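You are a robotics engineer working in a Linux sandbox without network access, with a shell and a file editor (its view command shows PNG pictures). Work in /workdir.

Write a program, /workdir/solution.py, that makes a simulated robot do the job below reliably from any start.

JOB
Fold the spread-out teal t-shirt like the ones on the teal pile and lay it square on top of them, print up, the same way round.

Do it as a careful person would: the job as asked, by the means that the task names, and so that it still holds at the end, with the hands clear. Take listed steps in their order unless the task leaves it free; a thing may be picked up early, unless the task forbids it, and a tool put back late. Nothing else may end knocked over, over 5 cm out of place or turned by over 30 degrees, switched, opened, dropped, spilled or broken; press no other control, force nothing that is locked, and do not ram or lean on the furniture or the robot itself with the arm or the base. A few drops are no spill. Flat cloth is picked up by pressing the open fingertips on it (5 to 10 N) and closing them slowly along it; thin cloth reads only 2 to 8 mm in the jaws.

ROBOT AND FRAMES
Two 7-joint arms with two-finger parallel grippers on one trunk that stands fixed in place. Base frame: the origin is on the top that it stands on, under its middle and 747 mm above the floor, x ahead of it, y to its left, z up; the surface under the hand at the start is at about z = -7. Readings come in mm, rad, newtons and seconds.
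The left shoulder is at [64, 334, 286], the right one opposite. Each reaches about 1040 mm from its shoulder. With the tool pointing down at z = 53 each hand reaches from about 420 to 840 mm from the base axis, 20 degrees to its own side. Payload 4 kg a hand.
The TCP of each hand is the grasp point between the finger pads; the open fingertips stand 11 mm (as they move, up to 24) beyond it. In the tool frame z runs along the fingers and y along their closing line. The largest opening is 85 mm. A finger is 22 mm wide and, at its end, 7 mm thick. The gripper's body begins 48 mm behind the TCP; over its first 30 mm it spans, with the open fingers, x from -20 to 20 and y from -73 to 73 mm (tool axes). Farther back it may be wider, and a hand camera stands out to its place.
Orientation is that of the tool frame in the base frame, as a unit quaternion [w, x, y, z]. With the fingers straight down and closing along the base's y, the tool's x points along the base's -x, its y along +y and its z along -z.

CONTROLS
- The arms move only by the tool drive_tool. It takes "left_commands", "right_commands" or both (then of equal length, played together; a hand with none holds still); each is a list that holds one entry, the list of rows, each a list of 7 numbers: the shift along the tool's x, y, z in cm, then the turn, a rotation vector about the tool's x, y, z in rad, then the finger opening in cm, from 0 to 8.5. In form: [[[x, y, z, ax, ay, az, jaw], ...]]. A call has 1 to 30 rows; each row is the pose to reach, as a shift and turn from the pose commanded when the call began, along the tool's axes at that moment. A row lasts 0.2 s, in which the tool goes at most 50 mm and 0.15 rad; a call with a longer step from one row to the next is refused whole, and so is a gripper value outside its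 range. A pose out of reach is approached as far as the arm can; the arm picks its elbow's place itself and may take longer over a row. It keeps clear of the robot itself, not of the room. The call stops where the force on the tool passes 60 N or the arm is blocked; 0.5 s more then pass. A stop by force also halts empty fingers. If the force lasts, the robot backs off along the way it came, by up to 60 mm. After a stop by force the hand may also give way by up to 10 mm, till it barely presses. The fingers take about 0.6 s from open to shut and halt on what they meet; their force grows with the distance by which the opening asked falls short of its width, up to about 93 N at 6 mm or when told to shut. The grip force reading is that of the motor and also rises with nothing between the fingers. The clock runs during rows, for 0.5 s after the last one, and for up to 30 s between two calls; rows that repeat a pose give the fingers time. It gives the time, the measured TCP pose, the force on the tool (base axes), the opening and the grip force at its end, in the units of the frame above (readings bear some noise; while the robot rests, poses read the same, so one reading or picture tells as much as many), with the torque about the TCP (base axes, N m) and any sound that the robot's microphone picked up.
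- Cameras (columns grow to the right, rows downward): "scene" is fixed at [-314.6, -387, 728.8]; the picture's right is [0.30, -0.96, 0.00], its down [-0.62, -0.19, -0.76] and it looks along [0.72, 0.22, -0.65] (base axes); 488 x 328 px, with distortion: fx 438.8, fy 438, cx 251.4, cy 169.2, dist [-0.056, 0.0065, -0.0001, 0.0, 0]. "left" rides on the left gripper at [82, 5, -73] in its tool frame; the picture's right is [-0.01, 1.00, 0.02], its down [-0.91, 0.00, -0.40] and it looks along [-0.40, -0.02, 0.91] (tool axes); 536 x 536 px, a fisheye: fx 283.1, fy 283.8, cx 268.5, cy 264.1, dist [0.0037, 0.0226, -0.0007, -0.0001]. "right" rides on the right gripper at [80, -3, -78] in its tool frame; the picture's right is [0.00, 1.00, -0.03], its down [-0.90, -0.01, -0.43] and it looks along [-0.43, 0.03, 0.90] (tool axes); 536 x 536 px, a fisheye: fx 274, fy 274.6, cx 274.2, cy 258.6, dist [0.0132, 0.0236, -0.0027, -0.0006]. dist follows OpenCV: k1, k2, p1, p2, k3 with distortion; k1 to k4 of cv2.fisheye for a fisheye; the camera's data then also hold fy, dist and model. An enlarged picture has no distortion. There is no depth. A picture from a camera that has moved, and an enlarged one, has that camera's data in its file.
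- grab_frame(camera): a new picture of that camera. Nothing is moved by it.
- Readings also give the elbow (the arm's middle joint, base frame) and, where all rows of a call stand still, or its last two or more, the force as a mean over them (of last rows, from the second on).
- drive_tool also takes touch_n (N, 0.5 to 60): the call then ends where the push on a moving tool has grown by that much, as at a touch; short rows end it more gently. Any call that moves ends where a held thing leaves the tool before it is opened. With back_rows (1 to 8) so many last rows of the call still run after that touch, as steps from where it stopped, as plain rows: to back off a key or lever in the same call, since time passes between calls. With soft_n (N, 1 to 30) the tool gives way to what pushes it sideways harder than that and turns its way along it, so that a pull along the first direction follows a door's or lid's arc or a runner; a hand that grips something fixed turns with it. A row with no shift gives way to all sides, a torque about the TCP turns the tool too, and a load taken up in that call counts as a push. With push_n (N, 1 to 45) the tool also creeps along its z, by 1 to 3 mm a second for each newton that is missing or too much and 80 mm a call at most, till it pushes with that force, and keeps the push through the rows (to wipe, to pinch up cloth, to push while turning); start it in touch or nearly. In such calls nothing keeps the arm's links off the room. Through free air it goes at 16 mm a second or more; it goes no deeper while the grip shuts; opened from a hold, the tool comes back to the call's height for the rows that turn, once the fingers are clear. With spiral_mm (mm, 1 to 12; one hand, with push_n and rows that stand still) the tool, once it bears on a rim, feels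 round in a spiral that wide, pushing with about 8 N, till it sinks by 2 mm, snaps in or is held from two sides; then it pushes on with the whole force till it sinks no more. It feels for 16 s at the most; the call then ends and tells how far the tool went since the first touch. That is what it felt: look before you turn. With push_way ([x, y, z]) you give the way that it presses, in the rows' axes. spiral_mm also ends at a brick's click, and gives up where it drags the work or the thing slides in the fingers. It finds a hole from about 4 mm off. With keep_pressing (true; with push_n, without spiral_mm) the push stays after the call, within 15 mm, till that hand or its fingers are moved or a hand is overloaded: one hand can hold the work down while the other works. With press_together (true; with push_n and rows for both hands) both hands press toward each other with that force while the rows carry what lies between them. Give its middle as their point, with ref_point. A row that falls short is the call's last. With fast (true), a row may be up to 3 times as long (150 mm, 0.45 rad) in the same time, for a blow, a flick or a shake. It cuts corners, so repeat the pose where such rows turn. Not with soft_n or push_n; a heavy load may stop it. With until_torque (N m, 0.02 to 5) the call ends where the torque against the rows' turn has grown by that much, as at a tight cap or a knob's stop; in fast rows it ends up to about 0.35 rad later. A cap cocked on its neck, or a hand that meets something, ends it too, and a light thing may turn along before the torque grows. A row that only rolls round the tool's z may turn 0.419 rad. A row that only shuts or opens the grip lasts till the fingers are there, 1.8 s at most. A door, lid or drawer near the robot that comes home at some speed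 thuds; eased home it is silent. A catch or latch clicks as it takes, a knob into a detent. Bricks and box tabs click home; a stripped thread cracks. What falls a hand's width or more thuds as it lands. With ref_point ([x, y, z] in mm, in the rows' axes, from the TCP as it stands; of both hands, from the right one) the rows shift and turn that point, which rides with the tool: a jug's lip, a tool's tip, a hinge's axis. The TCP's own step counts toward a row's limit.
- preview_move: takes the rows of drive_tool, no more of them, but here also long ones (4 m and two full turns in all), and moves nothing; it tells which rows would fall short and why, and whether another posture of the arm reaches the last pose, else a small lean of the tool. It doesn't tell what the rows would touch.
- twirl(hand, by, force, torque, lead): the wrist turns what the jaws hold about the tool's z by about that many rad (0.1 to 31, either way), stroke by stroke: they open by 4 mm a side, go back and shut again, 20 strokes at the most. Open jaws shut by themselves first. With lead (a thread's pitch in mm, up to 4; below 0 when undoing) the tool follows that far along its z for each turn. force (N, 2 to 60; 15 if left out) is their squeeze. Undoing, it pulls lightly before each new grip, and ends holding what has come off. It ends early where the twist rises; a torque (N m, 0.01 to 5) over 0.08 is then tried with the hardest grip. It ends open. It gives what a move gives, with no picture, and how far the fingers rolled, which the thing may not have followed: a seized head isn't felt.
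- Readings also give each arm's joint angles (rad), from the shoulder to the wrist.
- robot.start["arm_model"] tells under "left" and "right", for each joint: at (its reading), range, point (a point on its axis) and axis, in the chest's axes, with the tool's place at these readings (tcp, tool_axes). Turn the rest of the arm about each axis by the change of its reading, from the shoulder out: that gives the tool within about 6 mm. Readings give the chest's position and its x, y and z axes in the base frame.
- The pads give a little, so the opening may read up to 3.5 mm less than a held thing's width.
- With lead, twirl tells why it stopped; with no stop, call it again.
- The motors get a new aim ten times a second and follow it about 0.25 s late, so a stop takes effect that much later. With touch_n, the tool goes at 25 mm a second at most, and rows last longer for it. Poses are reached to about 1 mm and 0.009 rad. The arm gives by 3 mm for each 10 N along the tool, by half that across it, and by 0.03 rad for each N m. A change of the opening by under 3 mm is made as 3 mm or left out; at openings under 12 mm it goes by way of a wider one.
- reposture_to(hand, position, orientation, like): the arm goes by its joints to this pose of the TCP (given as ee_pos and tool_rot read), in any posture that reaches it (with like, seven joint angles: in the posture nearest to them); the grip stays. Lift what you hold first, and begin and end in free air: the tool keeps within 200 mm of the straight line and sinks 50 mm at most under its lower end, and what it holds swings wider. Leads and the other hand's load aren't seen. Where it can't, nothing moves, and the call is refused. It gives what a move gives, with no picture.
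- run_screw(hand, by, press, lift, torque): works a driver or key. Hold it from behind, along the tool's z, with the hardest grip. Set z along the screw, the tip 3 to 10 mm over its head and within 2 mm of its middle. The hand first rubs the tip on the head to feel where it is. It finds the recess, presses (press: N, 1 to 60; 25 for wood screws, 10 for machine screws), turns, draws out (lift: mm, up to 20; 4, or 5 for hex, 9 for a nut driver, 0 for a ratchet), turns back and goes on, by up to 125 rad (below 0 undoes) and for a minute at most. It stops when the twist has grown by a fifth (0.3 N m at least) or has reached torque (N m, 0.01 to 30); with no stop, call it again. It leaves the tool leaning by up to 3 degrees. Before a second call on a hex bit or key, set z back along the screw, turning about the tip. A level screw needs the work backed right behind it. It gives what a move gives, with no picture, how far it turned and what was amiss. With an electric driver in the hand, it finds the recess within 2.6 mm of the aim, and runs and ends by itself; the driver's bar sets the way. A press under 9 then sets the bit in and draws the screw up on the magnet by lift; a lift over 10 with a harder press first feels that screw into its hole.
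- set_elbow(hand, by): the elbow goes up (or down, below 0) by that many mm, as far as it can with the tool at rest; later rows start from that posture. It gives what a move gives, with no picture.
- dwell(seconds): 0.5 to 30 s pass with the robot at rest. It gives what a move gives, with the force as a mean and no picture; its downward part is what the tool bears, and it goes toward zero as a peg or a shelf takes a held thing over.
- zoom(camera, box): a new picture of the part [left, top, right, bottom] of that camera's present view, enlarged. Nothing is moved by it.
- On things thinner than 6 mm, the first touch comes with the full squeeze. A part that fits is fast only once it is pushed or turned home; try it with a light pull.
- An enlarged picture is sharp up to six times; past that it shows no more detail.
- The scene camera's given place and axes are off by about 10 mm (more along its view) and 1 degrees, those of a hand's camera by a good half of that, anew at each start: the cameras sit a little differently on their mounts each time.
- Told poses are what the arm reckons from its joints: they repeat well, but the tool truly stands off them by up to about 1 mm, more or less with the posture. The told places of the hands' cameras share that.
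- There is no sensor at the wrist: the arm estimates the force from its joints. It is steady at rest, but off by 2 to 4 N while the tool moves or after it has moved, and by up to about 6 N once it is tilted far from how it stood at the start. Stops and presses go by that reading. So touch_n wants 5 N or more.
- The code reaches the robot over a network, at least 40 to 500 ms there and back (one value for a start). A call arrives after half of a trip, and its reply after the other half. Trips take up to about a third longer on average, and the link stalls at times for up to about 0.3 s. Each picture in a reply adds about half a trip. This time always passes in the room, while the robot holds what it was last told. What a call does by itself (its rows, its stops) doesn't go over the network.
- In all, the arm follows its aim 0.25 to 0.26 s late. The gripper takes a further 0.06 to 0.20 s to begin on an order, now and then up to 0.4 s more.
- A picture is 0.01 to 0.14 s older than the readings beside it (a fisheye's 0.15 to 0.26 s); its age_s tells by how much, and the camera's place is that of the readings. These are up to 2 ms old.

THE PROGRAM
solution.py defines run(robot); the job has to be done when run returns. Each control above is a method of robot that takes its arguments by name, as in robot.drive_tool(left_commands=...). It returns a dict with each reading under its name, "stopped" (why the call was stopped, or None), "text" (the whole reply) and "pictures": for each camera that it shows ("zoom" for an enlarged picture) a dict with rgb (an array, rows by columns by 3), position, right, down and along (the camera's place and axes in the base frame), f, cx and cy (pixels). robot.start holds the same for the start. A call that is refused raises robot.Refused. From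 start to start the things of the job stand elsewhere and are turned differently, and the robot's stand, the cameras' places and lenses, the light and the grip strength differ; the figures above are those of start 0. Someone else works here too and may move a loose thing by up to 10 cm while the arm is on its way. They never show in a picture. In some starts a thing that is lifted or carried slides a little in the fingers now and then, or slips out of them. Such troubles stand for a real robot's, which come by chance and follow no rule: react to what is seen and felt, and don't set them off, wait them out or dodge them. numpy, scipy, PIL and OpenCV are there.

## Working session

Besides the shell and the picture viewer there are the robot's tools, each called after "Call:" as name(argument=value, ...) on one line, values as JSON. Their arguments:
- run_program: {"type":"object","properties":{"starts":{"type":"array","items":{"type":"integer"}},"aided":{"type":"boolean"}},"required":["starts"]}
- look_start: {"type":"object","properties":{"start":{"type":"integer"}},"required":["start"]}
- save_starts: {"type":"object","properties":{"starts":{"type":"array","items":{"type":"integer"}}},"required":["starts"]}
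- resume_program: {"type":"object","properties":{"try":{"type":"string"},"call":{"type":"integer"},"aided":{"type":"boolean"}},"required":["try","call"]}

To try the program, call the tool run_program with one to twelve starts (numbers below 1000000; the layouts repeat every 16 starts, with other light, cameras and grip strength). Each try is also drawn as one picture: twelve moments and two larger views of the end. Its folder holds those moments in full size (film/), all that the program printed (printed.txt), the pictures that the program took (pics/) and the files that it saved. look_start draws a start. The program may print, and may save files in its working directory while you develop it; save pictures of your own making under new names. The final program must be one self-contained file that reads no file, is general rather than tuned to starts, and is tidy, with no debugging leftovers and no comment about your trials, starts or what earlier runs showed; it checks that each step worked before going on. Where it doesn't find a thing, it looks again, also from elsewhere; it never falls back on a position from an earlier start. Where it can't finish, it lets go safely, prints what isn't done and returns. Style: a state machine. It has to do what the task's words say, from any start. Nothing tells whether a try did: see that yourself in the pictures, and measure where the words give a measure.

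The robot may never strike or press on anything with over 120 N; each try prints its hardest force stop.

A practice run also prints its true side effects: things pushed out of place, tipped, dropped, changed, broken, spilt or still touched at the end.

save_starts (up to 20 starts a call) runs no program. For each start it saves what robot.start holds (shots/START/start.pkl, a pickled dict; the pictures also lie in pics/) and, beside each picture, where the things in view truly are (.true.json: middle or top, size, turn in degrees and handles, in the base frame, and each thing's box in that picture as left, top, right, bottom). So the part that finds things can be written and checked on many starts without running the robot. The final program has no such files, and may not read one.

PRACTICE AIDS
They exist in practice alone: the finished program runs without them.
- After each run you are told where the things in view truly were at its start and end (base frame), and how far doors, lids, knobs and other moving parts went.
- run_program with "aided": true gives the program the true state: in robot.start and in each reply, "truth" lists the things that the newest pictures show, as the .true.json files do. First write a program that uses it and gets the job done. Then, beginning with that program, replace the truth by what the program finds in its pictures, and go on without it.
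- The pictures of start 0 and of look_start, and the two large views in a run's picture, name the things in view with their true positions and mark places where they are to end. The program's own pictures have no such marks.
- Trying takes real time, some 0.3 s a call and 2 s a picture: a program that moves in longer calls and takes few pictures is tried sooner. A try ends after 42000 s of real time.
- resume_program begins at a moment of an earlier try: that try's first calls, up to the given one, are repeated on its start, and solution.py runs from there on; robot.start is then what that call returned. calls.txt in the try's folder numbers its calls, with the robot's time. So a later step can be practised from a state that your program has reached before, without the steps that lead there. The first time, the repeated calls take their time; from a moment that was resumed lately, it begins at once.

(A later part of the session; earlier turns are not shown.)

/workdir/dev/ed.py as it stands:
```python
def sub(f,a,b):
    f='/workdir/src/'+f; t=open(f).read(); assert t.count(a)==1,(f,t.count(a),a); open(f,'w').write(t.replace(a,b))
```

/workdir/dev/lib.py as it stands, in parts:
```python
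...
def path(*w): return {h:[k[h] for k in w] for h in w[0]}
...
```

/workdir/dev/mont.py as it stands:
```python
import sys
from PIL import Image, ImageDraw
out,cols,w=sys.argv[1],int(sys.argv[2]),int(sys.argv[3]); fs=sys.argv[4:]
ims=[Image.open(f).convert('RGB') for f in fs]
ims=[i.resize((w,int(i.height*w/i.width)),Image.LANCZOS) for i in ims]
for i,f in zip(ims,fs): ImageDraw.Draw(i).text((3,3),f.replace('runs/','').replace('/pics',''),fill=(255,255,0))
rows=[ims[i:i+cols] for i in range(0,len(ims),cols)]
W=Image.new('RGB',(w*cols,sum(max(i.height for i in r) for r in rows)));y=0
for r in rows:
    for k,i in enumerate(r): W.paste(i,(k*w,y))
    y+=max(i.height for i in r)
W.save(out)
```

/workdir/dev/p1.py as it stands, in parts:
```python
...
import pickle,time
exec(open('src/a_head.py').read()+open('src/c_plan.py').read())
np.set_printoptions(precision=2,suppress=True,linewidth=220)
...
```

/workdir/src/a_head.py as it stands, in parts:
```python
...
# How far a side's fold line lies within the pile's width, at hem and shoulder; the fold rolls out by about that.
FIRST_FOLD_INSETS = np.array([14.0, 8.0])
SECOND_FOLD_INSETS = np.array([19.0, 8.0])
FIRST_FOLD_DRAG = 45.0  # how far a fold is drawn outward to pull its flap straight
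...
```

View /workdir/pics/m.png

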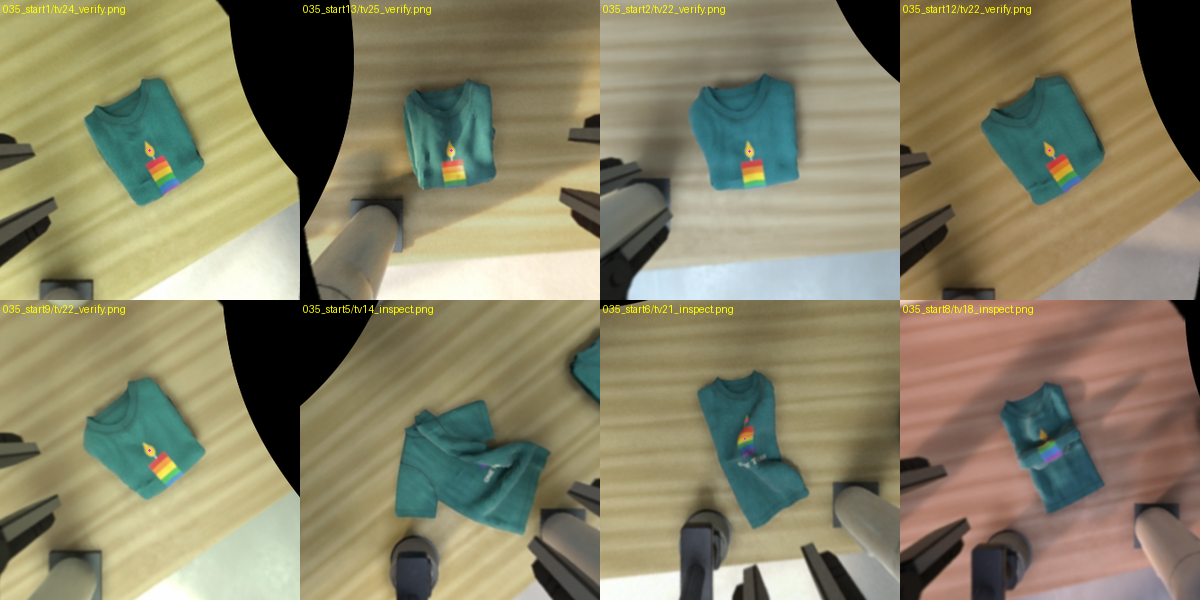

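```bash
cd /workdir && python3 - <<'EOF'
import sys; sys.path.insert(0,'dev')
from ed import sub
sub('a_head.py','np.array([14.0, 8.0])','np.array([12.0, 9.0])')
sub('a_head.py','np.array([19.0, 8.0])','np.array([18.0, 9.0])')
EOF
cat src/[a-e]_*.py > solution.py; python3 -c "import solution"; cp solution.py /tmp/sol.py; md5sum solution.py; wc -l solution.py; grep -n 'print(' solution.py; grep -n '#' solution.py | grep -v -- '-----' | sed 's/.*#//' 
```

```text
c191aa5dfe6c47b4387a74f3661abd4b  solution.py
1180 solution.py
876:                print(f"{state.name}: {trouble}")
1162:        print("Not done: " + "; ".join(found) if found else "The shirt lies folded on the pile.")
1175:        print(f"Not done: the shirt is not {left} on the pile ({self.setbacks[-1]}).")
 nearly shut fingertips beyond the TCP
 a smaller opening holds no cloth
 the width of cloth that a pinch gathers for a side fold
 and for the last fold, where it has to reach the layer below
 that pinch's distance from the strip's edge
 a pinch of two layers is at least this many times as thick as one of one
 of the fingertips over the pile, patting the shirt on it
 How far a side's fold line lies within the pile's width, at hem and shoulder; the fold rolls out by about that.
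 how far a fold is drawn outward to pull its flap straight
 how high a folded edge may stand
 tries at one side
 setbacks of one kind
 garments that both arms can work on lie no farther ahead
 height from which the hands come down to the cloth
 other things on the table end below this
 below that, how far the arms may stray beyond the cloth
 and anywhere, beyond the cloth and their own bases
 to try for one fold
 clearances to try within the robot while it holds cloth
 and while it doesn't
 Half the outline (s, t) of a t-shirt from hem to neck; it is scaled to the one in view.
 the flame of the printed candle
 at the print's flame, heading for the collar
 at its middle, heading for the collar
 length and width
 in its own frame
 in its own frame
 Centres in the tool frame and radii: fingers, knuckles, cameras, body and wrist.
 The camera mast between the arms: centres and radii.
 Each station: shift outward, height and lean outward.
 the station of a stacking path at which the laying begins
 Each station: place, height, share of the way to the pile, and share of the inward turn.
 height of flat cloth, as seen
 height of the fingertips on the table, as felt
 of the shirt, against SHIRT
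 the latest view from above
 whether a second look found the shirt unmoved
 the jaws' openings on a pinch of one layer
 Looking
 From close by, it is the camera rather than the fingers that should be above the spot.
 Handling
 States
 The first fold can be drawn taut, and takes the shirt away from the nearer arm's base.
 The second one makes up for most of what the first came out too wide or too narrow.
 Even after a slip the rest of the path is the tidiest way down; the next look tells how it went.
 The side that was folded first has its sleeve outermost, and spreads a little more.
```

Call:
run_program(starts=[258711,399416,570329,601979,261612,13917,766862,227423,428128,293217,191074,909747])

```text
start 258711: the program ran to its end; ended at 208 s after 88 calls; force stops 0; side effects: none; picture: runs/036_start258711/film.png
truly, at the start (base frame, mm): teal t-shirt middle [282.0, -148.0, -3.0], its own corners (two of the hem, then the upper outer ends) [[122.0, 12.0, -3.0], [82.0, -255.0, -1.0], [338.0, -368.0, -2.0], [399.0, 46.0, -2.0]], the middle of its top edge [441.0, -172.0, -3.0], 100% lying open; folded teal t-shirt middle [203.0, -534.0, 25.0], turned -84.0 degrees; folded teal t-shirt middle [201.0, -543.0, 5.0], turned -87.0 degrees
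truly, at the end (base frame, mm): teal t-shirt middle [195.0, -539.0, 48.0], its own corners (two of the hem, then the upper outer ends) [[268.0, -519.0, 42.0], [263.0, -556.0, 44.0], [242.0, -504.0, 54.0], [243.0, -555.0, 45.0]], the middle of its top edge [281.0, -525.0, 38.0], 29% lying open; folded teal t-shirt middle [203.0, -534.0, 25.0], turned -84.0 degrees; large beaker middle [148.0, -831.0, 44.0], turned 11.0 degrees
The shirt lies folded on the pile.

start 399416: the program ran to its end; ended at 185 s after 83 calls; force stops 0; side effects: none; picture: runs/036_start399416/film.png
truly, at the start (base frame, mm): teal t-shirt middle [273.0, -147.0, 2.0], its own corners (two of the hem, then the upper outer ends) [[51.0, -101.0, 2.0], [164.0, -345.0, 4.0], [440.0, -300.0, 3.0], [265.0, 80.0, 3.0]], the middle of its top edge [419.0, -80.0, 1.0], 100% lying open; spray bottle middle [531.0, -727.0, 135.0], turned -129.0 degrees; folded teal t-shirt middle [276.0, -506.0, 30.0], turned -75.0 degrees; folded teal t-shirt middle [275.0, -515.0, 10.0], turned -78.0 degrees; large beaker middle [198.0, -820.0, 48.0], turned 117.0 degrees
truly, at the end (base frame, mm): teal t-shirt middle [270.0, -518.0, 53.0], its own corners (two of the hem, then the upper outer ends) [[336.0, -464.0, 47.0], [346.0, -527.0, 51.0], [291.0, -467.0, 57.0], [307.0, -565.0, 54.0]], the middle of its top edge [359.0, -491.0, 42.0], 27% lying open; folded teal t-shirt middle [276.0, -506.0, 30.0], turned -75.0 degrees; folded teal t-shirt middle [275.0, -515.0, 10.0], turned -78.0 degrees; large beaker middle [198.0, -820.0, 48.0], turned 117.0 degrees; spray bottle middle [531.0, -727.0, 135.0], turned -129.0 degrees
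The shirt lies folded on the pile.

start 570329: the program ran to its end; ended at 219 s after 86 calls; force stops 0; side effects: none; picture: runs/036_start570329/film.png
truly, at the start (base frame, mm): teal t-shirt middle [230.0, -115.0, -6.0], its own corners (two of the hem, then the upper outer ends) [[8.0, -158.0, -6.0], [206.0, -340.0, -4.0], [443.0, -191.0, -5.0], [135.0, 91.0, -5.0]], the middle of its top edge [339.0, 4.0, -6.0], 100% lying open; folded teal t-shirt middle [335.0, -471.0, 22.0], turned -54.0 degrees; folded teal t-shirt middle [337.0, -480.0, 2.0], turned -57.0 degrees; kitchen roll middle [652.0, -316.0, 107.0], turned 41.0 degrees
truly, at the end (base frame, mm): teal t-shirt middle [338.0, -476.0, 45.0], its own corners (two of the hem, then the upper outer ends) [[395.0, -420.0, 34.0], [428.0, -457.0, 39.0], [329.0, -433.0, 48.0], [389.0, -506.0, 46.0]], the middle of its top edge [397.0, -416.0, 50.0], 25% lying open; folded teal t-shirt middle [335.0, -471.0, 22.0], turned -54.0 degrees; folded teal t-shirt middle [337.0, -480.0, 2.0], turned -57.0 degrees; kitchen roll middle [652.0, -316.0, 107.0], turned 41.0 degrees
The shirt lies folded on the pile.

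start 601979: the program ran to its end; ended at 203 s after 86 calls; force stops 0; side effects: none; picture: runs/036_start601979/film.png
truly, at the start (base frame, mm): teal t-shirt middle [279.0, -6.0, 2.0], its own corners (two of the hem, then the upper outer ends) [[79.0, 100.0, 2.0], [120.0, -166.0, 4.0], [398.0, -199.0, 3.0], [334.0, 214.0, 3.0]], the middle of its top edge [439.0, 19.0, 2.0], 100% lying open; spray bottle middle [567.0, -590.0, 135.0], turned 94.0 degrees; folded teal t-shirt middle [266.0, -409.0, 30.0], turned -75.0 degrees; folded teal t-shirt middle [266.0, -418.0, 10.0], turned -77.0 degrees
truly, at the end (base frame, mm): teal t-shirt middle [267.0, -411.0, 53.0], its own corners (two of the hem, then the upper outer ends) [[313.0, -358.0, 63.0], [337.0, -426.0, 48.0], [319.0, -368.0, 55.0], [296.0, -428.0, 55.0]], the middle of its top edge [346.0, -383.0, 42.0], 27% lying open; folded teal t-shirt middle [266.0, -409.0, 30.0], turned -75.0 degrees; folded teal t-shirt middle [266.0, -418.0, 10.0], turned -77.0 degrees; spray bottle middle [567.0, -590.0, 135.0], turned 94.0 degrees
The shirt lies folded on the pile.

start 261612: the program ran to its end; ended at 196 s after 84 calls; force stops 0; side effects: none; picture: runs/036_start261612/film.png
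truly, at the start (base frame, mm): teal t-shirt middle [276.0, -145.0, -4.0], its own corners (two of the hem, then the upper outer ends) [[64.0, -224.0, -4.0], [289.0, -371.0, -2.0], [499.0, -187.0, -3.0], [149.0, 42.0, -3.0]], the middle of its top edge [364.0, -11.0, -4.0], 100% lying open; folded teal t-shirt middle [414.0, -492.0, 24.0], turned -55.0 degrees; folded teal t-shirt middle [417.0, -501.0, 4.0], turned -57.0 degrees
truly, at the end (base frame, mm): teal t-shirt middle [410.0, -496.0, 49.0], its own corners (two of the hem, then the upper outer ends) [[456.0, -447.0, 50.0], [477.0, -465.0, 41.0], [397.0, -435.0, 50.0], [449.0, -523.0, 49.0]], the middle of its top edge [475.0, -448.0, 36.0], 24% lying open; folded teal t-shirt middle [414.0, -492.0, 24.0], turned -55.0 degrees; folded teal t-shirt middle [417.0, -501.0, 4.0], turned -57.0 degrees; spray bottle middle [728.0, -321.0, 129.0], turned 85.0 degrees
The shirt lies folded on the pile.

start 13917: the program ran to its end; ended at 230 s after 88 calls; force stops 0; side effects: none; picture: runs/036_start13917/film.png
truly, at the start (base frame, mm): teal t-shirt middle [296.0, -75.0, -5.0], its own corners (two of the hem, then the upper outer ends) [[91.0, 21.0, -5.0], [144.0, -243.0, -3.0], [423.0, -263.0, -4.0], [341.0, 147.0, -4.0]], the middle of its top edge [454.0, -44.0, -5.0], 100% lying open; folded teal t-shirt middle [242.0, -472.0, 23.0], turned -84.0 degrees; folded teal t-shirt middle [239.0, -481.0, 3.0], turned -87.0 degrees; large beaker middle [280.0, 356.0, 42.0], turned 71.0 degrees
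truly, at the end (base frame, mm): teal t-shirt middle [227.0, -471.0, 48.0], its own corners (two of the hem, then the upper outer ends) [[324.0, -417.0, 48.0], [276.0, -510.0, 48.0], [261.0, -426.0, 59.0], [248.0, -493.0, 38.0]], the middle of its top edge [315.0, -450.0, 45.0], 28% lying open; folded teal t-shirt middle [242.0, -472.0, 23.0], turned -84.0 degrees; folded teal t-shirt middle [239.0, -481.0, 3.0], turned -87.0 degrees; large beaker middle [280.0, 356.0, 42.0], turned 71.0 degrees
The shirt lies folded on the pile.

start 766862: the program ran to its end; ended at 193 s after 83 calls; force stops 0; side effects: none; picture: runs/036_start766862/film.png
truly, at the start (base frame, mm): teal t-shirt middle [225.0, -115.0, -6.0], its own corners (two of the hem, then the upper outer ends) [[5.0, -169.0, -7.0], [212.0, -341.0, -4.0], [441.0, -181.0, -6.0], [120.0, 86.0, -6.0]], the middle of its top edge [327.0, 9.0, -7.0], 100% lying open; folded teal t-shirt middle [390.0, -467.0, 21.0], turned -56.0 degrees; folded teal t-shirt middle [393.0, -476.0, 1.0], turned -59.0 degrees
truly, at the end (base frame, mm): teal t-shirt middle [384.0, -471.0, 45.0], its own corners (two of the hem, then the upper outer ends) [[440.0, -417.0, 36.0], [470.0, -464.0, 36.0], [392.0, -450.0, 54.0], [373.0, -436.0, 54.0]], the middle of its top edge [456.0, -426.0, 33.0], 25% lying open; folded teal t-shirt middle [390.0, -467.0, 21.0], turned -56.0 degrees; folded teal t-shirt middle [393.0, -476.0, 1.0], turned -59.0 degrees; large beaker middle [264.0, 406.0, 40.0], turned -77.0 degrees
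The shirt lies folded on the pile.

start 227423: the program ran to its end; ended at 201 s after 82 calls; force stops 0; side effects: none; picture: runs/036_start227423/film.png
truly, at the start (base frame, mm): teal t-shirt middle [246.0, -94.0, -1.0], its own corners (two of the hem, then the upper outer ends) [[90.0, 70.0, -2.0], [44.0, -195.0, 1.0], [297.0, -315.0, -1.0], [368.0, 97.0, -1.0]], the middle of its top edge [405.0, -121.0, -2.0], 100% lying open; folded teal t-shirt middle [249.0, -488.0, 26.0], turned -78.0 degrees; folded teal t-shirt middle [247.0, -498.0, 6.0], turned -81.0 degrees
truly, at the end (base frame, mm): teal t-shirt middle [241.0, -489.0, 50.0], its own corners (two of the hem, then the upper outer ends) [[314.0, -436.0, 44.0], [316.0, -511.0, 41.0], [267.0, -456.0, 50.0], [276.0, -510.0, 46.0]], the middle of its top edge [327.0, -466.0, 40.0], 27% lying open; folded teal t-shirt middle [249.0, -488.0, 26.0], turned -78.0 degrees; folded teal t-shirt middle [247.0, -498.0, 6.0], turned -81.0 degrees; large beaker middle [451.0, 375.0, 45.0], turned -103.0 degrees
The shirt lies folded on the pile.

start 428128: the program ran to its end; ended at 192 s after 83 calls; force stops 0; side effects: none; picture: runs/036_start428128/film.png
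truly, at the start (base frame, mm): teal t-shirt middle [250.0, -95.0, -4.0], its own corners (two of the hem, then the upper outer ends) [[103.0, 78.0, -5.0], [42.0, -184.0, -2.0], [288.0, -318.0, -4.0], [383.0, 89.0, -4.0]], the middle of its top edge [407.0, -131.0, -5.0], 100% lying open; folded teal t-shirt middle [221.0, -523.0, 23.0], turned -83.0 degrees; folded teal t-shirt middle [219.0, -533.0, 3.0], turned -85.0 degrees
truly, at the end (base frame, mm): teal t-shirt middle [217.0, -526.0, 46.0], its own corners (two of the hem, then the upper outer ends) [[299.0, -477.0, 41.0], [305.0, -535.0, 39.0], [233.0, -475.0, 48.0], [222.0, -533.0, 47.0]], the middle of its top edge [301.0, -514.0, 43.0], 25% lying open; folded teal t-shirt middle [220.0, -524.0, 23.0], turned -82.0 degrees; folded teal t-shirt middle [219.0, -533.0, 3.0], turned -85.0 degrees
The shirt lies folded on the pile.

start 293217: the program ran to its end; ended at 178 s after 82 calls; force stops 0; side effects: none; picture: runs/036_start293217/film.png
truly, at the start (base frame, mm): teal t-shirt middle [274.0, -96.0, -5.0], its own corners (two of the hem, then the upper outer ends) [[58.0, -164.0, -6.0], [276.0, -322.0, -3.0], [495.0, -148.0, -5.0], [157.0, 98.0, -5.0]], the middle of its top edge [369.0, 34.0, -6.0], 100% lying open; folded teal t-shirt middle [384.0, -491.0, 22.0], turned -58.0 degrees; pigment bottle middle [497.0, -756.0, 44.0], turned -65.0 degrees; folded teal t-shirt middle [386.0, -501.0, 2.0], turned -61.0 degrees
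truly, at the end (base frame, mm): teal t-shirt middle [381.0, -493.0, 46.0], its own corners (two of the hem, then the upper outer ends) [[436.0, -432.0, 39.0], [462.0, -492.0, 49.0], [419.0, -457.0, 41.0], [437.0, -494.0, 47.0]], the middle of its top edge [448.0, -442.0, 41.0], 28% lying open; folded teal t-shirt middle [384.0, -491.0, 22.0], turned -58.0 degrees; folded teal t-shirt middle [386.0, -501.0, 2.0], turned -61.0 degrees; pigment bottle middle [497.0, -756.0, 44.0], turned -65.0 degrees
The shirt lies folded on the pile.

start 191074: the program ran to its end; ended at 219 s after 92 calls; force stops 0; side effects: none; picture: runs/036_start191074/film.png
truly, at the start (base frame, mm): teal t-shirt middle [253.0, -138.0, 2.0], its own corners (two of the hem, then the upper outer ends) [[100.0, 29.0, 2.0], [48.0, -235.0, 4.0], [298.0, -360.0, 2.0], [379.0, 50.0, 2.0]], the middle of its top edge [411.0, -170.0, 1.0], 100% lying open; folded teal t-shirt middle [204.0, -535.0, 30.0], turned -84.0 degrees; folded teal t-shirt middle [202.0, -545.0, 9.0], turned -86.0 degrees
truly, at the end (base frame, mm): teal t-shirt middle [197.0, -540.0, 53.0], its own corners (two of the hem, then the upper outer ends) [[262.0, -502.0, 51.0], [269.0, -536.0, 46.0], [225.0, -486.0, 63.0], [233.0, -579.0, 53.0]], the middle of its top edge [278.0, -534.0, 41.0], 25% lying open; folded teal t-shirt middle [204.0, -535.0, 30.0], turned -84.0 degrees; folded teal t-shirt middle [202.0, -545.0, 9.0], turned -86.0 degrees; large beaker middle [286.0, 265.0, 48.0], turned -61.0 degrees
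The shirt lies folded on the pile.

start 909747: the program ran to its end; ended at 215 s after 94 calls; force stops 0; side effects: none; picture: runs/036_start909747/film.png
truly, at the start (base frame, mm): teal t-shirt middle [274.0, -64.0, -4.0], its own corners (two of the hem, then the upper outer ends) [[68.0, 30.0, -5.0], [125.0, -233.0, -2.0], [404.0, -249.0, -4.0], [316.0, 159.0, -4.0]], the middle of its top edge [431.0, -30.0, -5.0], 100% lying open; folded teal t-shirt middle [264.0, -435.0, 23.0], turned -79.0 degrees; folded teal t-shirt middle [263.0, -445.0, 3.0], turned -81.0 degrees; kitchen roll middle [569.0, -601.0, 108.0], turned -107.0 degrees
truly, at the end (base frame, mm): teal t-shirt middle [256.0, -441.0, 49.0], its own corners (two of the hem, then the upper outer ends) [[340.0, -385.0, 37.0], [327.0, -473.0, 38.0], [306.0, -476.0, 44.0], [291.0, -484.0, 44.0]], the middle of its top edge [344.0, -414.0, 37.0], 26% lying open; folded teal t-shirt middle [250.0, -436.0, 23.0], turned -77.0 degrees; folded teal t-shirt middle [260.0, -443.0, 3.0], turned -81.0 degrees; kitchen roll middle [569.0, -601.0, 108.0], turned -107.0 degrees
LIFT: the shirt has moved
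The shirt lies folded on the pile.
```

```bash
cd /workdir && md5sum solution.py && python3 dev/judge.py $(for s in 258711 399416 570329 601979 261612 13917 766862 227423 428128 293217 191074 909747; do echo runs/036_start$s; done)
```

```text
c191aa5dfe6c47b4387a74f3661abd4b  solution.py
258711 L 7 first +1 73 70 68 > 73 71 71 | 65 71 75 end [-96, 91, -86, 85] flame shift [ 9. -8.] turn 0 dz 29
399416 L 8 first +1 71 68 68 > 74 70 69 | 60 65 75 end [-95, 94, -88, 75] flame shift [  9. -11.] turn -2 dz 28
570329 L 9 first +1 71 69 69 > 64 62 62 | 60 66 74 end [-82, 97, -82, 73] flame shift [5. 2.] turn 3 dz 32
601979 L 11 first +1 78 71 71 > 81 76 74 | 55 63 73 end [-85, 95, -86, 84] flame shift [ 17. -13.] turn 4 dz 24
261612 L 12 first -1 65 68 73 > 70 68 70 | 61 62 64 end [-88, 87, -80, 74] flame shift [ 6. -4.] turn -4 dz 34
13917 L 13 first +1 72 68 69 > 68 68 70 | 70 78 80 end [-98, 90, -83, 87] flame shift [0. 3.] turn 0 dz 35
766862 L 14 first +1 67 67 68 > 72 69 68 | 55 63 67 end [-91, 89, -79, 76] flame shift [  5. -10.] turn 1 dz 37
227423 L 15 first +1 73 71 69 > 73 70 70 | 64 67 67 end [-92, 95, -77, 81] flame shift [11. -6.] turn 2 dz 30
428128 L 0 first +1 71 65 67 > 69 67 70 | 62 67 69 end [-88, 98, -77, 76] flame shift [  8. -11.] turn 0 dz 31
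293217 L 1 first -1 74 73 76 > 74 74 77 | 65 65 65 end [-91, 95, -87, 87] flame shift [7. 3.] turn 0 dz 26
191074 L 2 first +1 70 67 69 > 71 68 71 | 65 66 67 end [-93, 89, -80, 73] flame shift [  8. -12.] turn -1 dz 28
909747 L 3 first +1 73 71 72 > 62 66 69 | 74 75 73 end [-95, 96, -89, 80] flame shift [ 9. -2.] turn 2 dz 39
```

View /workdir/pics/m.png

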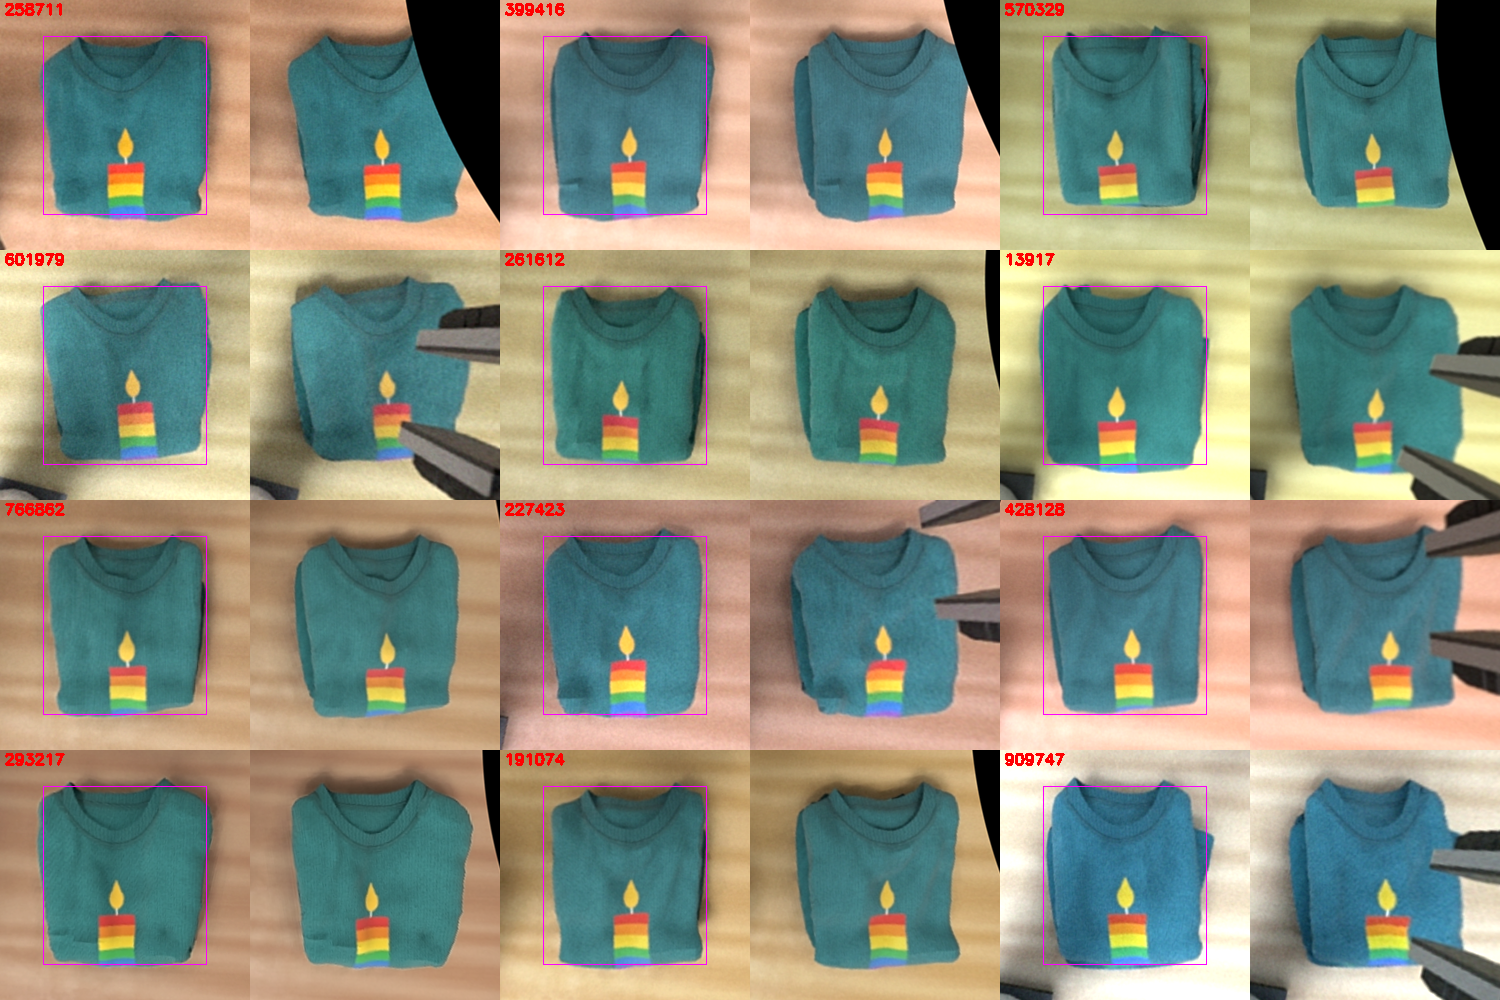

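```bash
cd /workdir && python3 dev/mont.py pics/m2.png 4 300 $(ls runs/036_start909747/pics/*right.png | tail -8)
```

```text
(no output)
```

View /workdir/pics/m2.png

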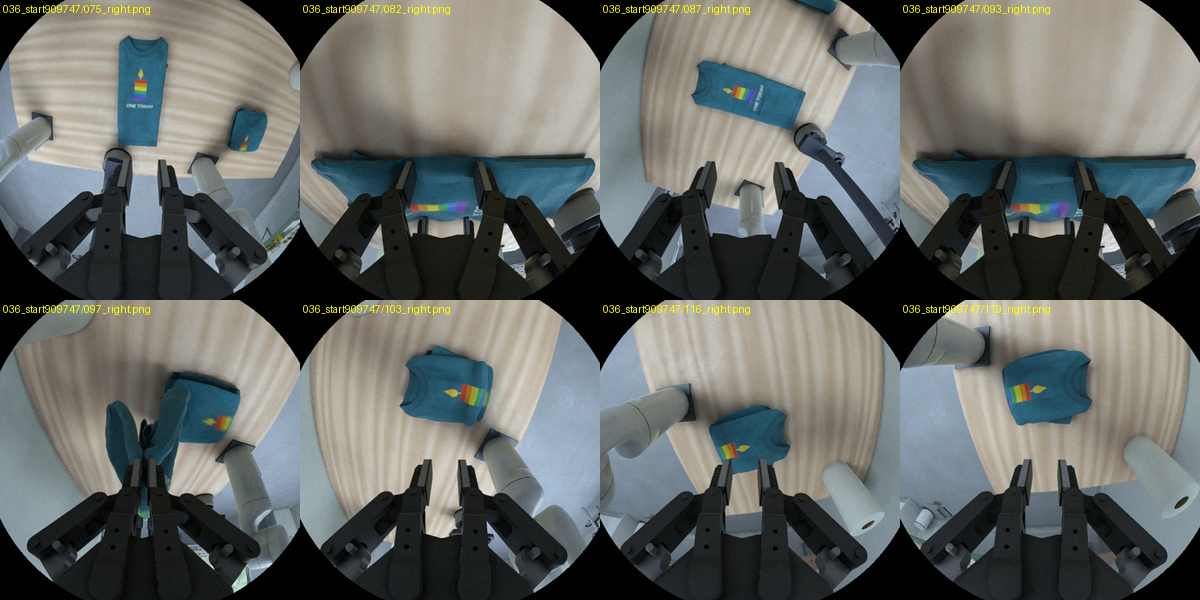

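Call:
run_program(starts=[803076,408517,167510,799095,836024,75593,145674,648107,647612,466605,133022,138831])

```text
start 803076: the program ran to its end; ended at 216 s after 91 calls; force stops 0; side effects: none; picture: runs/037_start803076/film.png
truly, at the start (base frame, mm): teal t-shirt middle [238.0, -142.0, 1.0], its own corners (two of the hem, then the upper outer ends) [[123.0, 52.0, 0.0], [18.0, -196.0, 3.0], [238.0, -369.0, 1.0], [400.0, 17.0, 1.0]], the middle of its top edge [387.0, -205.0, 0.0], 100% lying open; large beaker middle [371.0, -687.0, 47.0], turned 26.0 degrees; folded teal t-shirt middle [110.0, -519.0, 28.0], turned -98.0 degrees
truly, at the end (base frame, mm): teal t-shirt middle [93.0, -518.0, 54.0], its own corners (two of the hem, then the upper outer ends) [[170.0, -508.0, 48.0], [152.0, -561.0, 51.0], [109.0, -578.0, 57.0], [119.0, -571.0, 53.0]], the middle of its top edge [187.0, -518.0, 40.0], 27% lying open; folded teal t-shirt middle [110.0, -519.0, 28.0], turned -98.0 degrees; folded teal t-shirt middle [105.0, -527.0, 8.0], turned -101.0 degrees; large beaker middle [371.0, -687.0, 47.0], turned 26.0 degrees
The shirt lies folded on the pile.

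start 408517: the program ran to its end; ended at 209 s after 85 calls; force stops 0; side effects: none; picture: runs/037_start408517/film.png
truly, at the start (base frame, mm): teal t-shirt middle [245.0, -82.0, 2.0], its own corners (two of the hem, then the upper outer ends) [[30.0, -153.0, 1.0], [251.0, -308.0, 4.0], [466.0, -130.0, 3.0], [124.0, 110.0, 3.0]], the middle of its top edge [337.0, 50.0, 1.0], 100% lying open; folded teal t-shirt middle [417.0, -434.0, 30.0], turned -49.0 degrees; folded teal t-shirt middle [420.0, -443.0, 9.0], turned -51.0 degrees; spray bottle middle [696.0, -287.0, 134.0], turned 105.0 degrees; kitchen roll middle [758.0, -464.0, 114.0], turned 115.0 degrees
truly, at the end (base frame, mm): teal t-shirt middle [407.0, -437.0, 53.0], its own corners (two of the hem, then the upper outer ends) [[463.0, -370.0, 48.0], [472.0, -431.0, 51.0], [384.0, -377.0, 51.0], [438.0, -447.0, 56.0]], the middle of its top edge [471.0, -375.0, 49.0], 26% lying open; folded teal t-shirt middle [417.0, -434.0, 30.0], turned -49.0 degrees; folded teal t-shirt middle [420.0, -443.0, 9.0], turned -51.0 degrees; spray bottle middle [696.0, -287.0, 134.0], turned 105.0 degrees; kitchen roll middle [758.0, -464.0, 114.0], turned 115.0 degrees
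The shirt lies folded on the pile.

start 167510: the program ran to its end; ended at 255 s after 97 calls; force stops 0; side effects: none; picture: runs/037_start167510/film.png
truly, at the start (base frame, mm): teal t-shirt middle [274.0, -159.0, 0.0], its own corners (two of the hem, then the upper outer ends) [[60.0, -85.0, 0.0], [141.0, -342.0, 2.0], [421.0, -331.0, 1.0], [295.0, 67.0, 1.0]], the middle of its top edge [428.0, -110.0, 0.0], 100% lying open; spray bottle middle [591.0, -521.0, 133.0], turned -153.0 degrees; large beaker middle [518.0, -667.0, 47.0], turned 110.0 degrees; folded teal t-shirt middle [225.0, -512.0, 28.0], turned -83.0 degrees; folded teal t-shirt middle [223.0, -522.0, 8.0], turned -86.0 degrees
truly, at the end (base frame, mm): teal t-shirt middle [223.0, -513.0, 53.0], its own corners (two of the hem, then the upper outer ends) [[311.0, -448.0, 43.0], [298.0, -517.0, 40.0], [241.0, -477.0, 65.0], [248.0, -578.0, 41.0]], the middle of its top edge [303.0, -507.0, 41.0], 24% lying open; folded teal t-shirt middle [225.0, -512.0, 28.0], turned -83.0 degrees; folded teal t-shirt middle [223.0, -522.0, 8.0], turned -86.0 degrees; large beaker middle [518.0, -667.0, 47.0], turned 110.0 degrees; spray bottle middle [591.0, -521.0, 133.0], turned -153.0 degrees
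LIFT: only the top layer was caught
The shirt lies folded on the pile.

start 799095: the program ran to its end; ended at 192 s after 86 calls; force stops 0; side effects: none; picture: runs/037_start799095/film.png
truly, at the start (base frame, mm): teal t-shirt middle [282.0, -148.0, -3.0], its own corners (two of the hem, then the upper outer ends) [[122.0, 12.0, -3.0], [82.0, -255.0, -1.0], [338.0, -368.0, -2.0], [399.0, 46.0, -2.0]], the middle of its top edge [441.0, -172.0, -3.0], 100% lying open; folded teal t-shirt middle [203.0, -534.0, 25.0], turned -84.0 degrees; folded teal t-shirt middle [201.0, -543.0, 5.0], turned -87.0 degrees; large beaker middle [148.0, -831.0, 44.0], turned 11.0 degrees
truly, at the end (base frame, mm): teal t-shirt middle [193.0, -542.0, 50.0], its own corners (two of the hem, then the upper outer ends) [[277.0, -515.0, 43.0], [272.0, -573.0, 44.0], [224.0, -583.0, 56.0], [222.0, -585.0, 46.0]], the middle of its top edge [281.0, -523.0, 42.0], 27% lying open; folded teal t-shirt middle [203.0, -534.0, 25.0], turned -84.0 degrees; folded teal t-shirt middle [201.0, -543.0, 5.0], turned -87.0 degrees; large beaker middle [148.0, -831.0, 44.0], turned 11.0 degrees
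The shirt lies folded on the pile.

start 836024: the program ran to its end; ended at 193 s after 80 calls; force stops 0; side effects: none; picture: runs/037_start836024/film.png
truly, at the start (base frame, mm): teal t-shirt middle [273.0, -147.0, 2.0], its own corners (two of the hem, then the upper outer ends) [[51.0, -101.0, 2.0], [164.0, -345.0, 4.0], [440.0, -300.0, 3.0], [265.0, 80.0, 3.0]], the middle of its top edge [419.0, -80.0, 1.0], 100% lying open; folded teal t-shirt middle [276.0, -506.0, 30.0], turned -75.0 degrees; folded teal t-shirt middle [275.0, -515.0, 10.0], turned -78.0 degrees; spray bottle middle [531.0, -727.0, 135.0], turned -129.0 degrees; large beaker middle [198.0, -820.0, 48.0], turned 117.0 degrees
truly, at the end (base frame, mm): teal t-shirt middle [266.0, -513.0, 54.0], its own corners (two of the hem, then the upper outer ends) [[326.0, -478.0, 60.0], [328.0, -521.0, 55.0], [295.0, -498.0, 56.0], [299.0, -549.0, 51.0]], the middle of its top edge [350.0, -486.0, 43.0], 27% lying open; folded teal t-shirt middle [274.0, -505.0, 30.0], turned -75.0 degrees; folded teal t-shirt middle [274.0, -515.0, 10.0], turned -78.0 degrees; large beaker middle [198.0, -820.0, 48.0], turned 117.0 degrees; spray bottle middle [531.0, -727.0, 135.0], turned -129.0 degrees
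The shirt lies folded on the pile.

start 75593: the program ran to its end; ended at 228 s after 86 calls; force stops 0; side effects: none; picture: runs/037_start75593/film.png
truly, at the start (base frame, mm): teal t-shirt middle [230.0, -115.0, -6.0], its own corners (two of the hem, then the upper outer ends) [[8.0, -158.0, -6.0], [206.0, -340.0, -4.0], [443.0, -192.0, -5.0], [135.0, 91.0, -5.0]], the middle of its top edge [339.0, 4.0, -6.0], 100% lying open; folded teal t-shirt middle [334.0, -471.0, 22.0], turned -54.0 degrees; folded teal t-shirt middle [337.0, -480.0, 2.0], turned -57.0 degrees; kitchen roll middle [652.0, -316.0, 107.0], turned 41.0 degrees
truly, at the end (base frame, mm): teal t-shirt middle [333.0, -478.0, 46.0], its own corners (two of the hem, then the upper outer ends) [[377.0, -423.0, 38.0], [414.0, -450.0, 37.0], [361.0, -438.0, 45.0], [311.0, -436.0, 59.0]], the middle of its top edge [400.0, -430.0, 35.0], 27% lying open; folded teal t-shirt middle [334.0, -471.0, 22.0], turned -54.0 degrees; folded teal t-shirt middle [337.0, -480.0, 2.0], turned -57.0 degrees; kitchen roll middle [652.0, -316.0, 107.0], turned 41.0 degrees
The shirt lies folded on the pile.

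start 145674: the program ran to its end; ended at 262 s after 106 calls; force stops 0; side effects: none; picture: runs/037_start145674/film.png
truly, at the start (base frame, mm): teal t-shirt middle [294.0, 199.0, -3.0], its own corners (two of the hem, then the upper outer ends) [[155.0, 378.0, -3.0], [83.0, 119.0, -1.0], [322.0, -26.0, -2.0], [435.0, 376.0, -2.0]], the middle of its top edge [449.0, 155.0, -3.0], 100% lying open
truly, at the end (base frame, mm): teal t-shirt middle [98.0, -175.0, 48.0], its own corners (two of the hem, then the upper outer ends) [[178.0, -164.0, 42.0], [160.0, -204.0, 59.0], [150.0, -144.0, 49.0], [112.0, -205.0, 48.0]], the middle of its top edge [182.0, -207.0, 52.0], 27% lying open; folded teal t-shirt middle [100.0, -168.0, 25.0], turned -102.0 degrees; folded teal t-shirt middle [95.0, -176.0, 5.0], turned -105.0 degrees
LIFT: only the top layer was caught
The shirt lies folded on the pile.

start 648107: the program ran to its end; ended at 212 s after 85 calls; force stops 0; side effects: none; picture: runs/037_start648107/film.png
truly, at the start (base frame, mm): teal t-shirt middle [279.0, -6.0, 2.0], its own corners (two of the hem, then the upper outer ends) [[79.0, 100.0, 2.0], [120.0, -166.0, 4.0], [398.0, -199.0, 3.0], [334.0, 214.0, 3.0]], the middle of its top edge [439.0, 19.0, 2.0], 100% lying open; folded teal t-shirt middle [266.0, -409.0, 30.0], turned -75.0 degrees; spray bottle middle [567.0, -590.0, 135.0], turned 94.0 degrees; folded teal t-shirt middle [266.0, -418.0, 10.0], turned -77.0 degrees
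truly, at the end (base frame, mm): teal t-shirt middle [256.0, -414.0, 52.0], its own corners (two of the hem, then the upper outer ends) [[319.0, -376.0, 50.0], [330.0, -424.0, 57.0], [292.0, -375.0, 59.0], [295.0, -419.0, 48.0]], the middle of its top edge [341.0, -387.0, 44.0], 30% lying open; folded teal t-shirt middle [266.0, -409.0, 30.0], turned -75.0 degrees; folded teal t-shirt middle [266.0, -418.0, 10.0], turned -77.0 degrees; spray bottle middle [567.0, -590.0, 135.0], turned 94.0 degrees
The shirt lies folded on the pile.

start 647612: the program ran to its end; ended at 197 s after 86 calls; force stops 0; side effects: none; picture: runs/037_start647612/film.png
truly, at the start (base frame, mm): teal t-shirt middle [276.0, -145.0, -4.0], its own corners (two of the hem, then the upper outer ends) [[64.0, -224.0, -4.0], [289.0, -371.0, -2.0], [499.0, -187.0, -3.0], [149.0, 42.0, -3.0]], the middle of its top edge [364.0, -11.0, -4.0], 100% lying open; folded teal t-shirt middle [414.0, -492.0, 24.0], turned -55.0 degrees; folded teal t-shirt middle [417.0, -501.0, 4.0], turned -57.0 degrees; spray bottle middle [728.0, -321.0, 129.0], turned 85.0 degrees
truly, at the end (base frame, mm): teal t-shirt middle [409.0, -494.0, 48.0], its own corners (two of the hem, then the upper outer ends) [[441.0, -428.0, 39.0], [489.0, -452.0, 44.0], [397.0, -434.0, 47.0], [445.0, -506.0, 48.0]], the middle of its top edge [479.0, -440.0, 42.0], 25% lying open; folded teal t-shirt middle [416.0, -491.0, 24.0], turned -55.0 degrees; folded teal t-shirt middle [417.0, -501.0, 4.0], turned -57.0 degrees; spray bottle middle [728.0, -321.0, 129.0], turned 85.0 degrees
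The shirt lies folded on the pile.

start 466605: the program ran to its end; ended at 185 s after 82 calls; force stops 0; side effects: none; picture: runs/037_start466605/film.png
truly, at the start (base frame, mm): teal t-shirt middle [296.0, -75.0, -5.0], its own corners (two of the hem, then the upper outer ends) [[91.0, 21.0, -5.0], [144.0, -243.0, -3.0], [423.0, -263.0, -4.0], [341.0, 147.0, -4.0]], the middle of its top edge [454.0, -44.0, -5.0], 100% lying open; spray bottle middle [606.0, -508.0, 128.0], turned 168.0 degrees; folded teal t-shirt middle [242.0, -472.0, 23.0], turned -84.0 degrees; folded teal t-shirt middle [239.0, -481.0, 3.0], turned -87.0 degrees
truly, at the end (base frame, mm): teal t-shirt middle [233.0, -477.0, 46.0], its own corners (two of the hem, then the upper outer ends) [[299.0, -450.0, 43.0], [307.0, -512.0, 49.0], [271.0, -454.0, 51.0], [261.0, -477.0, 39.0]], the middle of its top edge [324.0, -471.0, 39.0], 29% lying open; folded teal t-shirt middle [242.0, -471.0, 23.0], turned -85.0 degrees; folded teal t-shirt middle [239.0, -481.0, 3.0], turned -87.0 degrees; spray bottle middle [606.0, -508.0, 128.0], turned 168.0 degrees
The shirt lies folded on the pile.

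start 133022: the program ran to its end; ended at 207 s after 84 calls; force stops 0; side effects: none; picture: runs/037_start133022/film.png
truly, at the start (base frame, mm): teal t-shirt middle [225.0, -115.0, -6.0], its own corners (two of the hem, then the upper outer ends) [[5.0, -169.0, -7.0], [212.0, -341.0, -4.0], [441.0, -181.0, -6.0], [120.0, 86.0, -6.0]], the middle of its top edge [327.0, 9.0, -7.0], 100% lying open; folded teal t-shirt middle [390.0, -467.0, 21.0], turned -56.0 degrees; folded teal t-shirt middle [393.0, -476.0, 1.0], turned -59.0 degrees
truly, at the end (base frame, mm): teal t-shirt middle [388.0, -469.0, 44.0], its own corners (two of the hem, then the upper outer ends) [[442.0, -384.0, 35.0], [470.0, -441.0, 38.0], [384.0, -419.0, 49.0], [417.0, -460.0, 40.0]], the middle of its top edge [458.0, -422.0, 42.0], 25% lying open; folded teal t-shirt middle [383.0, -468.0, 21.0], turned -57.0 degrees; folded teal t-shirt middle [389.0, -477.0, 1.0], turned -60.0 degrees; large beaker middle [264.0, 406.0, 40.0], turned -77.0 degrees
The shirt lies folded on the pile.

start 138831: the program ran to its end; ended at 256 s after 95 calls; force stops 0; side effects: none; picture: runs/037_start138831/film.png
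truly, at the start (base frame, mm): teal t-shirt middle [246.0, -94.0, -1.0], its own corners (two of the hem, then the upper outer ends) [[90.0, 70.0, -2.0], [44.0, -195.0, 1.0], [297.0, -315.0, -1.0], [368.0, 97.0, -1.0]], the middle of its top edge [405.0, -122.0, -2.0], 100% lying open; folded teal t-shirt middle [248.0, -488.0, 26.0], turned -78.0 degrees; folded teal t-shirt middle [247.0, -498.0, 6.0], turned -81.0 degrees
truly, at the end (base frame, mm): teal t-shirt middle [253.0, -490.0, 50.0], its own corners (two of the hem, then the upper outer ends) [[318.0, -455.0, 44.0], [333.0, -492.0, 48.0], [286.0, -452.0, 59.0], [292.0, -504.0, 48.0]], the middle of its top edge [336.0, -476.0, 43.0], 28% lying open; folded teal t-shirt middle [248.0, -488.0, 26.0], turned -78.0 degrees; folded teal t-shirt middle [247.0, -498.0, 6.0], turned -81.0 degrees; large beaker middle [452.0, 374.0, 45.0], turned -103.0 degrees
LIFT: only the top layer was caught
The shirt lies folded on the pile.
```

```bash
cd /workdir && md5sum solution.py /tmp/sol.py && python3 dev/judge.py $(for s in 803076 408517 167510 799095 836024 75593 145674 648107 647612 466605 133022 138831; do echo runs/037_start$s; done)
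```

```text
c191aa5dfe6c47b4387a74f3661abd4b  solution.py
c191aa5dfe6c47b4387a74f3661abd4b  /tmp/sol.py
803076 L 4 first +1 66 68 70 > 64 64 67 | 66 68 71 end [-104, 87, -76, 82] flame shift [ 5. -2.] turn 4 dz 31
408517 L 5 first -1 70 72 76 > 67 67 70 | 65 66 68 end [-91, 91, -80, 86] flame shift [ 5. -1.] turn 0 dz 36
167510 L 6 first +1 75 70 70 > 65 51 66 | 56 65 74 end [-79, 92, -80, 75] flame shift [  4. -11.] turn -4 dz 42
799095 L 7 first +1 72 70 71 > 68 67 68 | 66 70 71 end [-94, 91, -85, 74] flame shift [ 5. -6.] turn 4 dz 36
836024 L 8 first +1 71 71 70 > 71 70 71 | 60 68 74 end [-99, 91, -82, 78] flame shift [  5. -10.] turn 0 dz 29
75593 L 9 first +1 73 70 70 > 70 70 75 | 55 64 68 end [-95, 91, -89, 84] flame shift [  8. -11.] turn 3 dz 31
145674 L 10 first -1 72 74 77 > 68 63 72 | 68 66 71 end [-87, 107, -95, 74] flame shift [ 11. -17.] turn -6 dz 32
648107 L 11 first +1 72 71 71 > 74 74 74 | 63 71 78 end [-99, 92, -90, 89] flame shift [ 4. -9.] turn 1 dz 23
647612 L 12 first -1 67 71 76 > 64 67 71 | 65 66 68 end [-90, 98, -80, 80] flame shift [ 6. -3.] turn 0 dz 39
466605 L 13 first +1 73 71 71 > 76 76 76 | 65 71 68 end [-95, 102, -90, 87] flame shift [  9. -15.] turn -1 dz 23
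133022 L 14 first +1 69 66 68 > 69 69 71 | 65 70 73 end [-87, 97, -78, 79] flame shift [ 5. -4.] turn 1 dz 32
138831 L 15 first +1 76 72 70 > 83 71 75 | 63 69 71 end [-82, 105, -89, 84] flame shift [ 19. -14.] turn 1 dz 27
```

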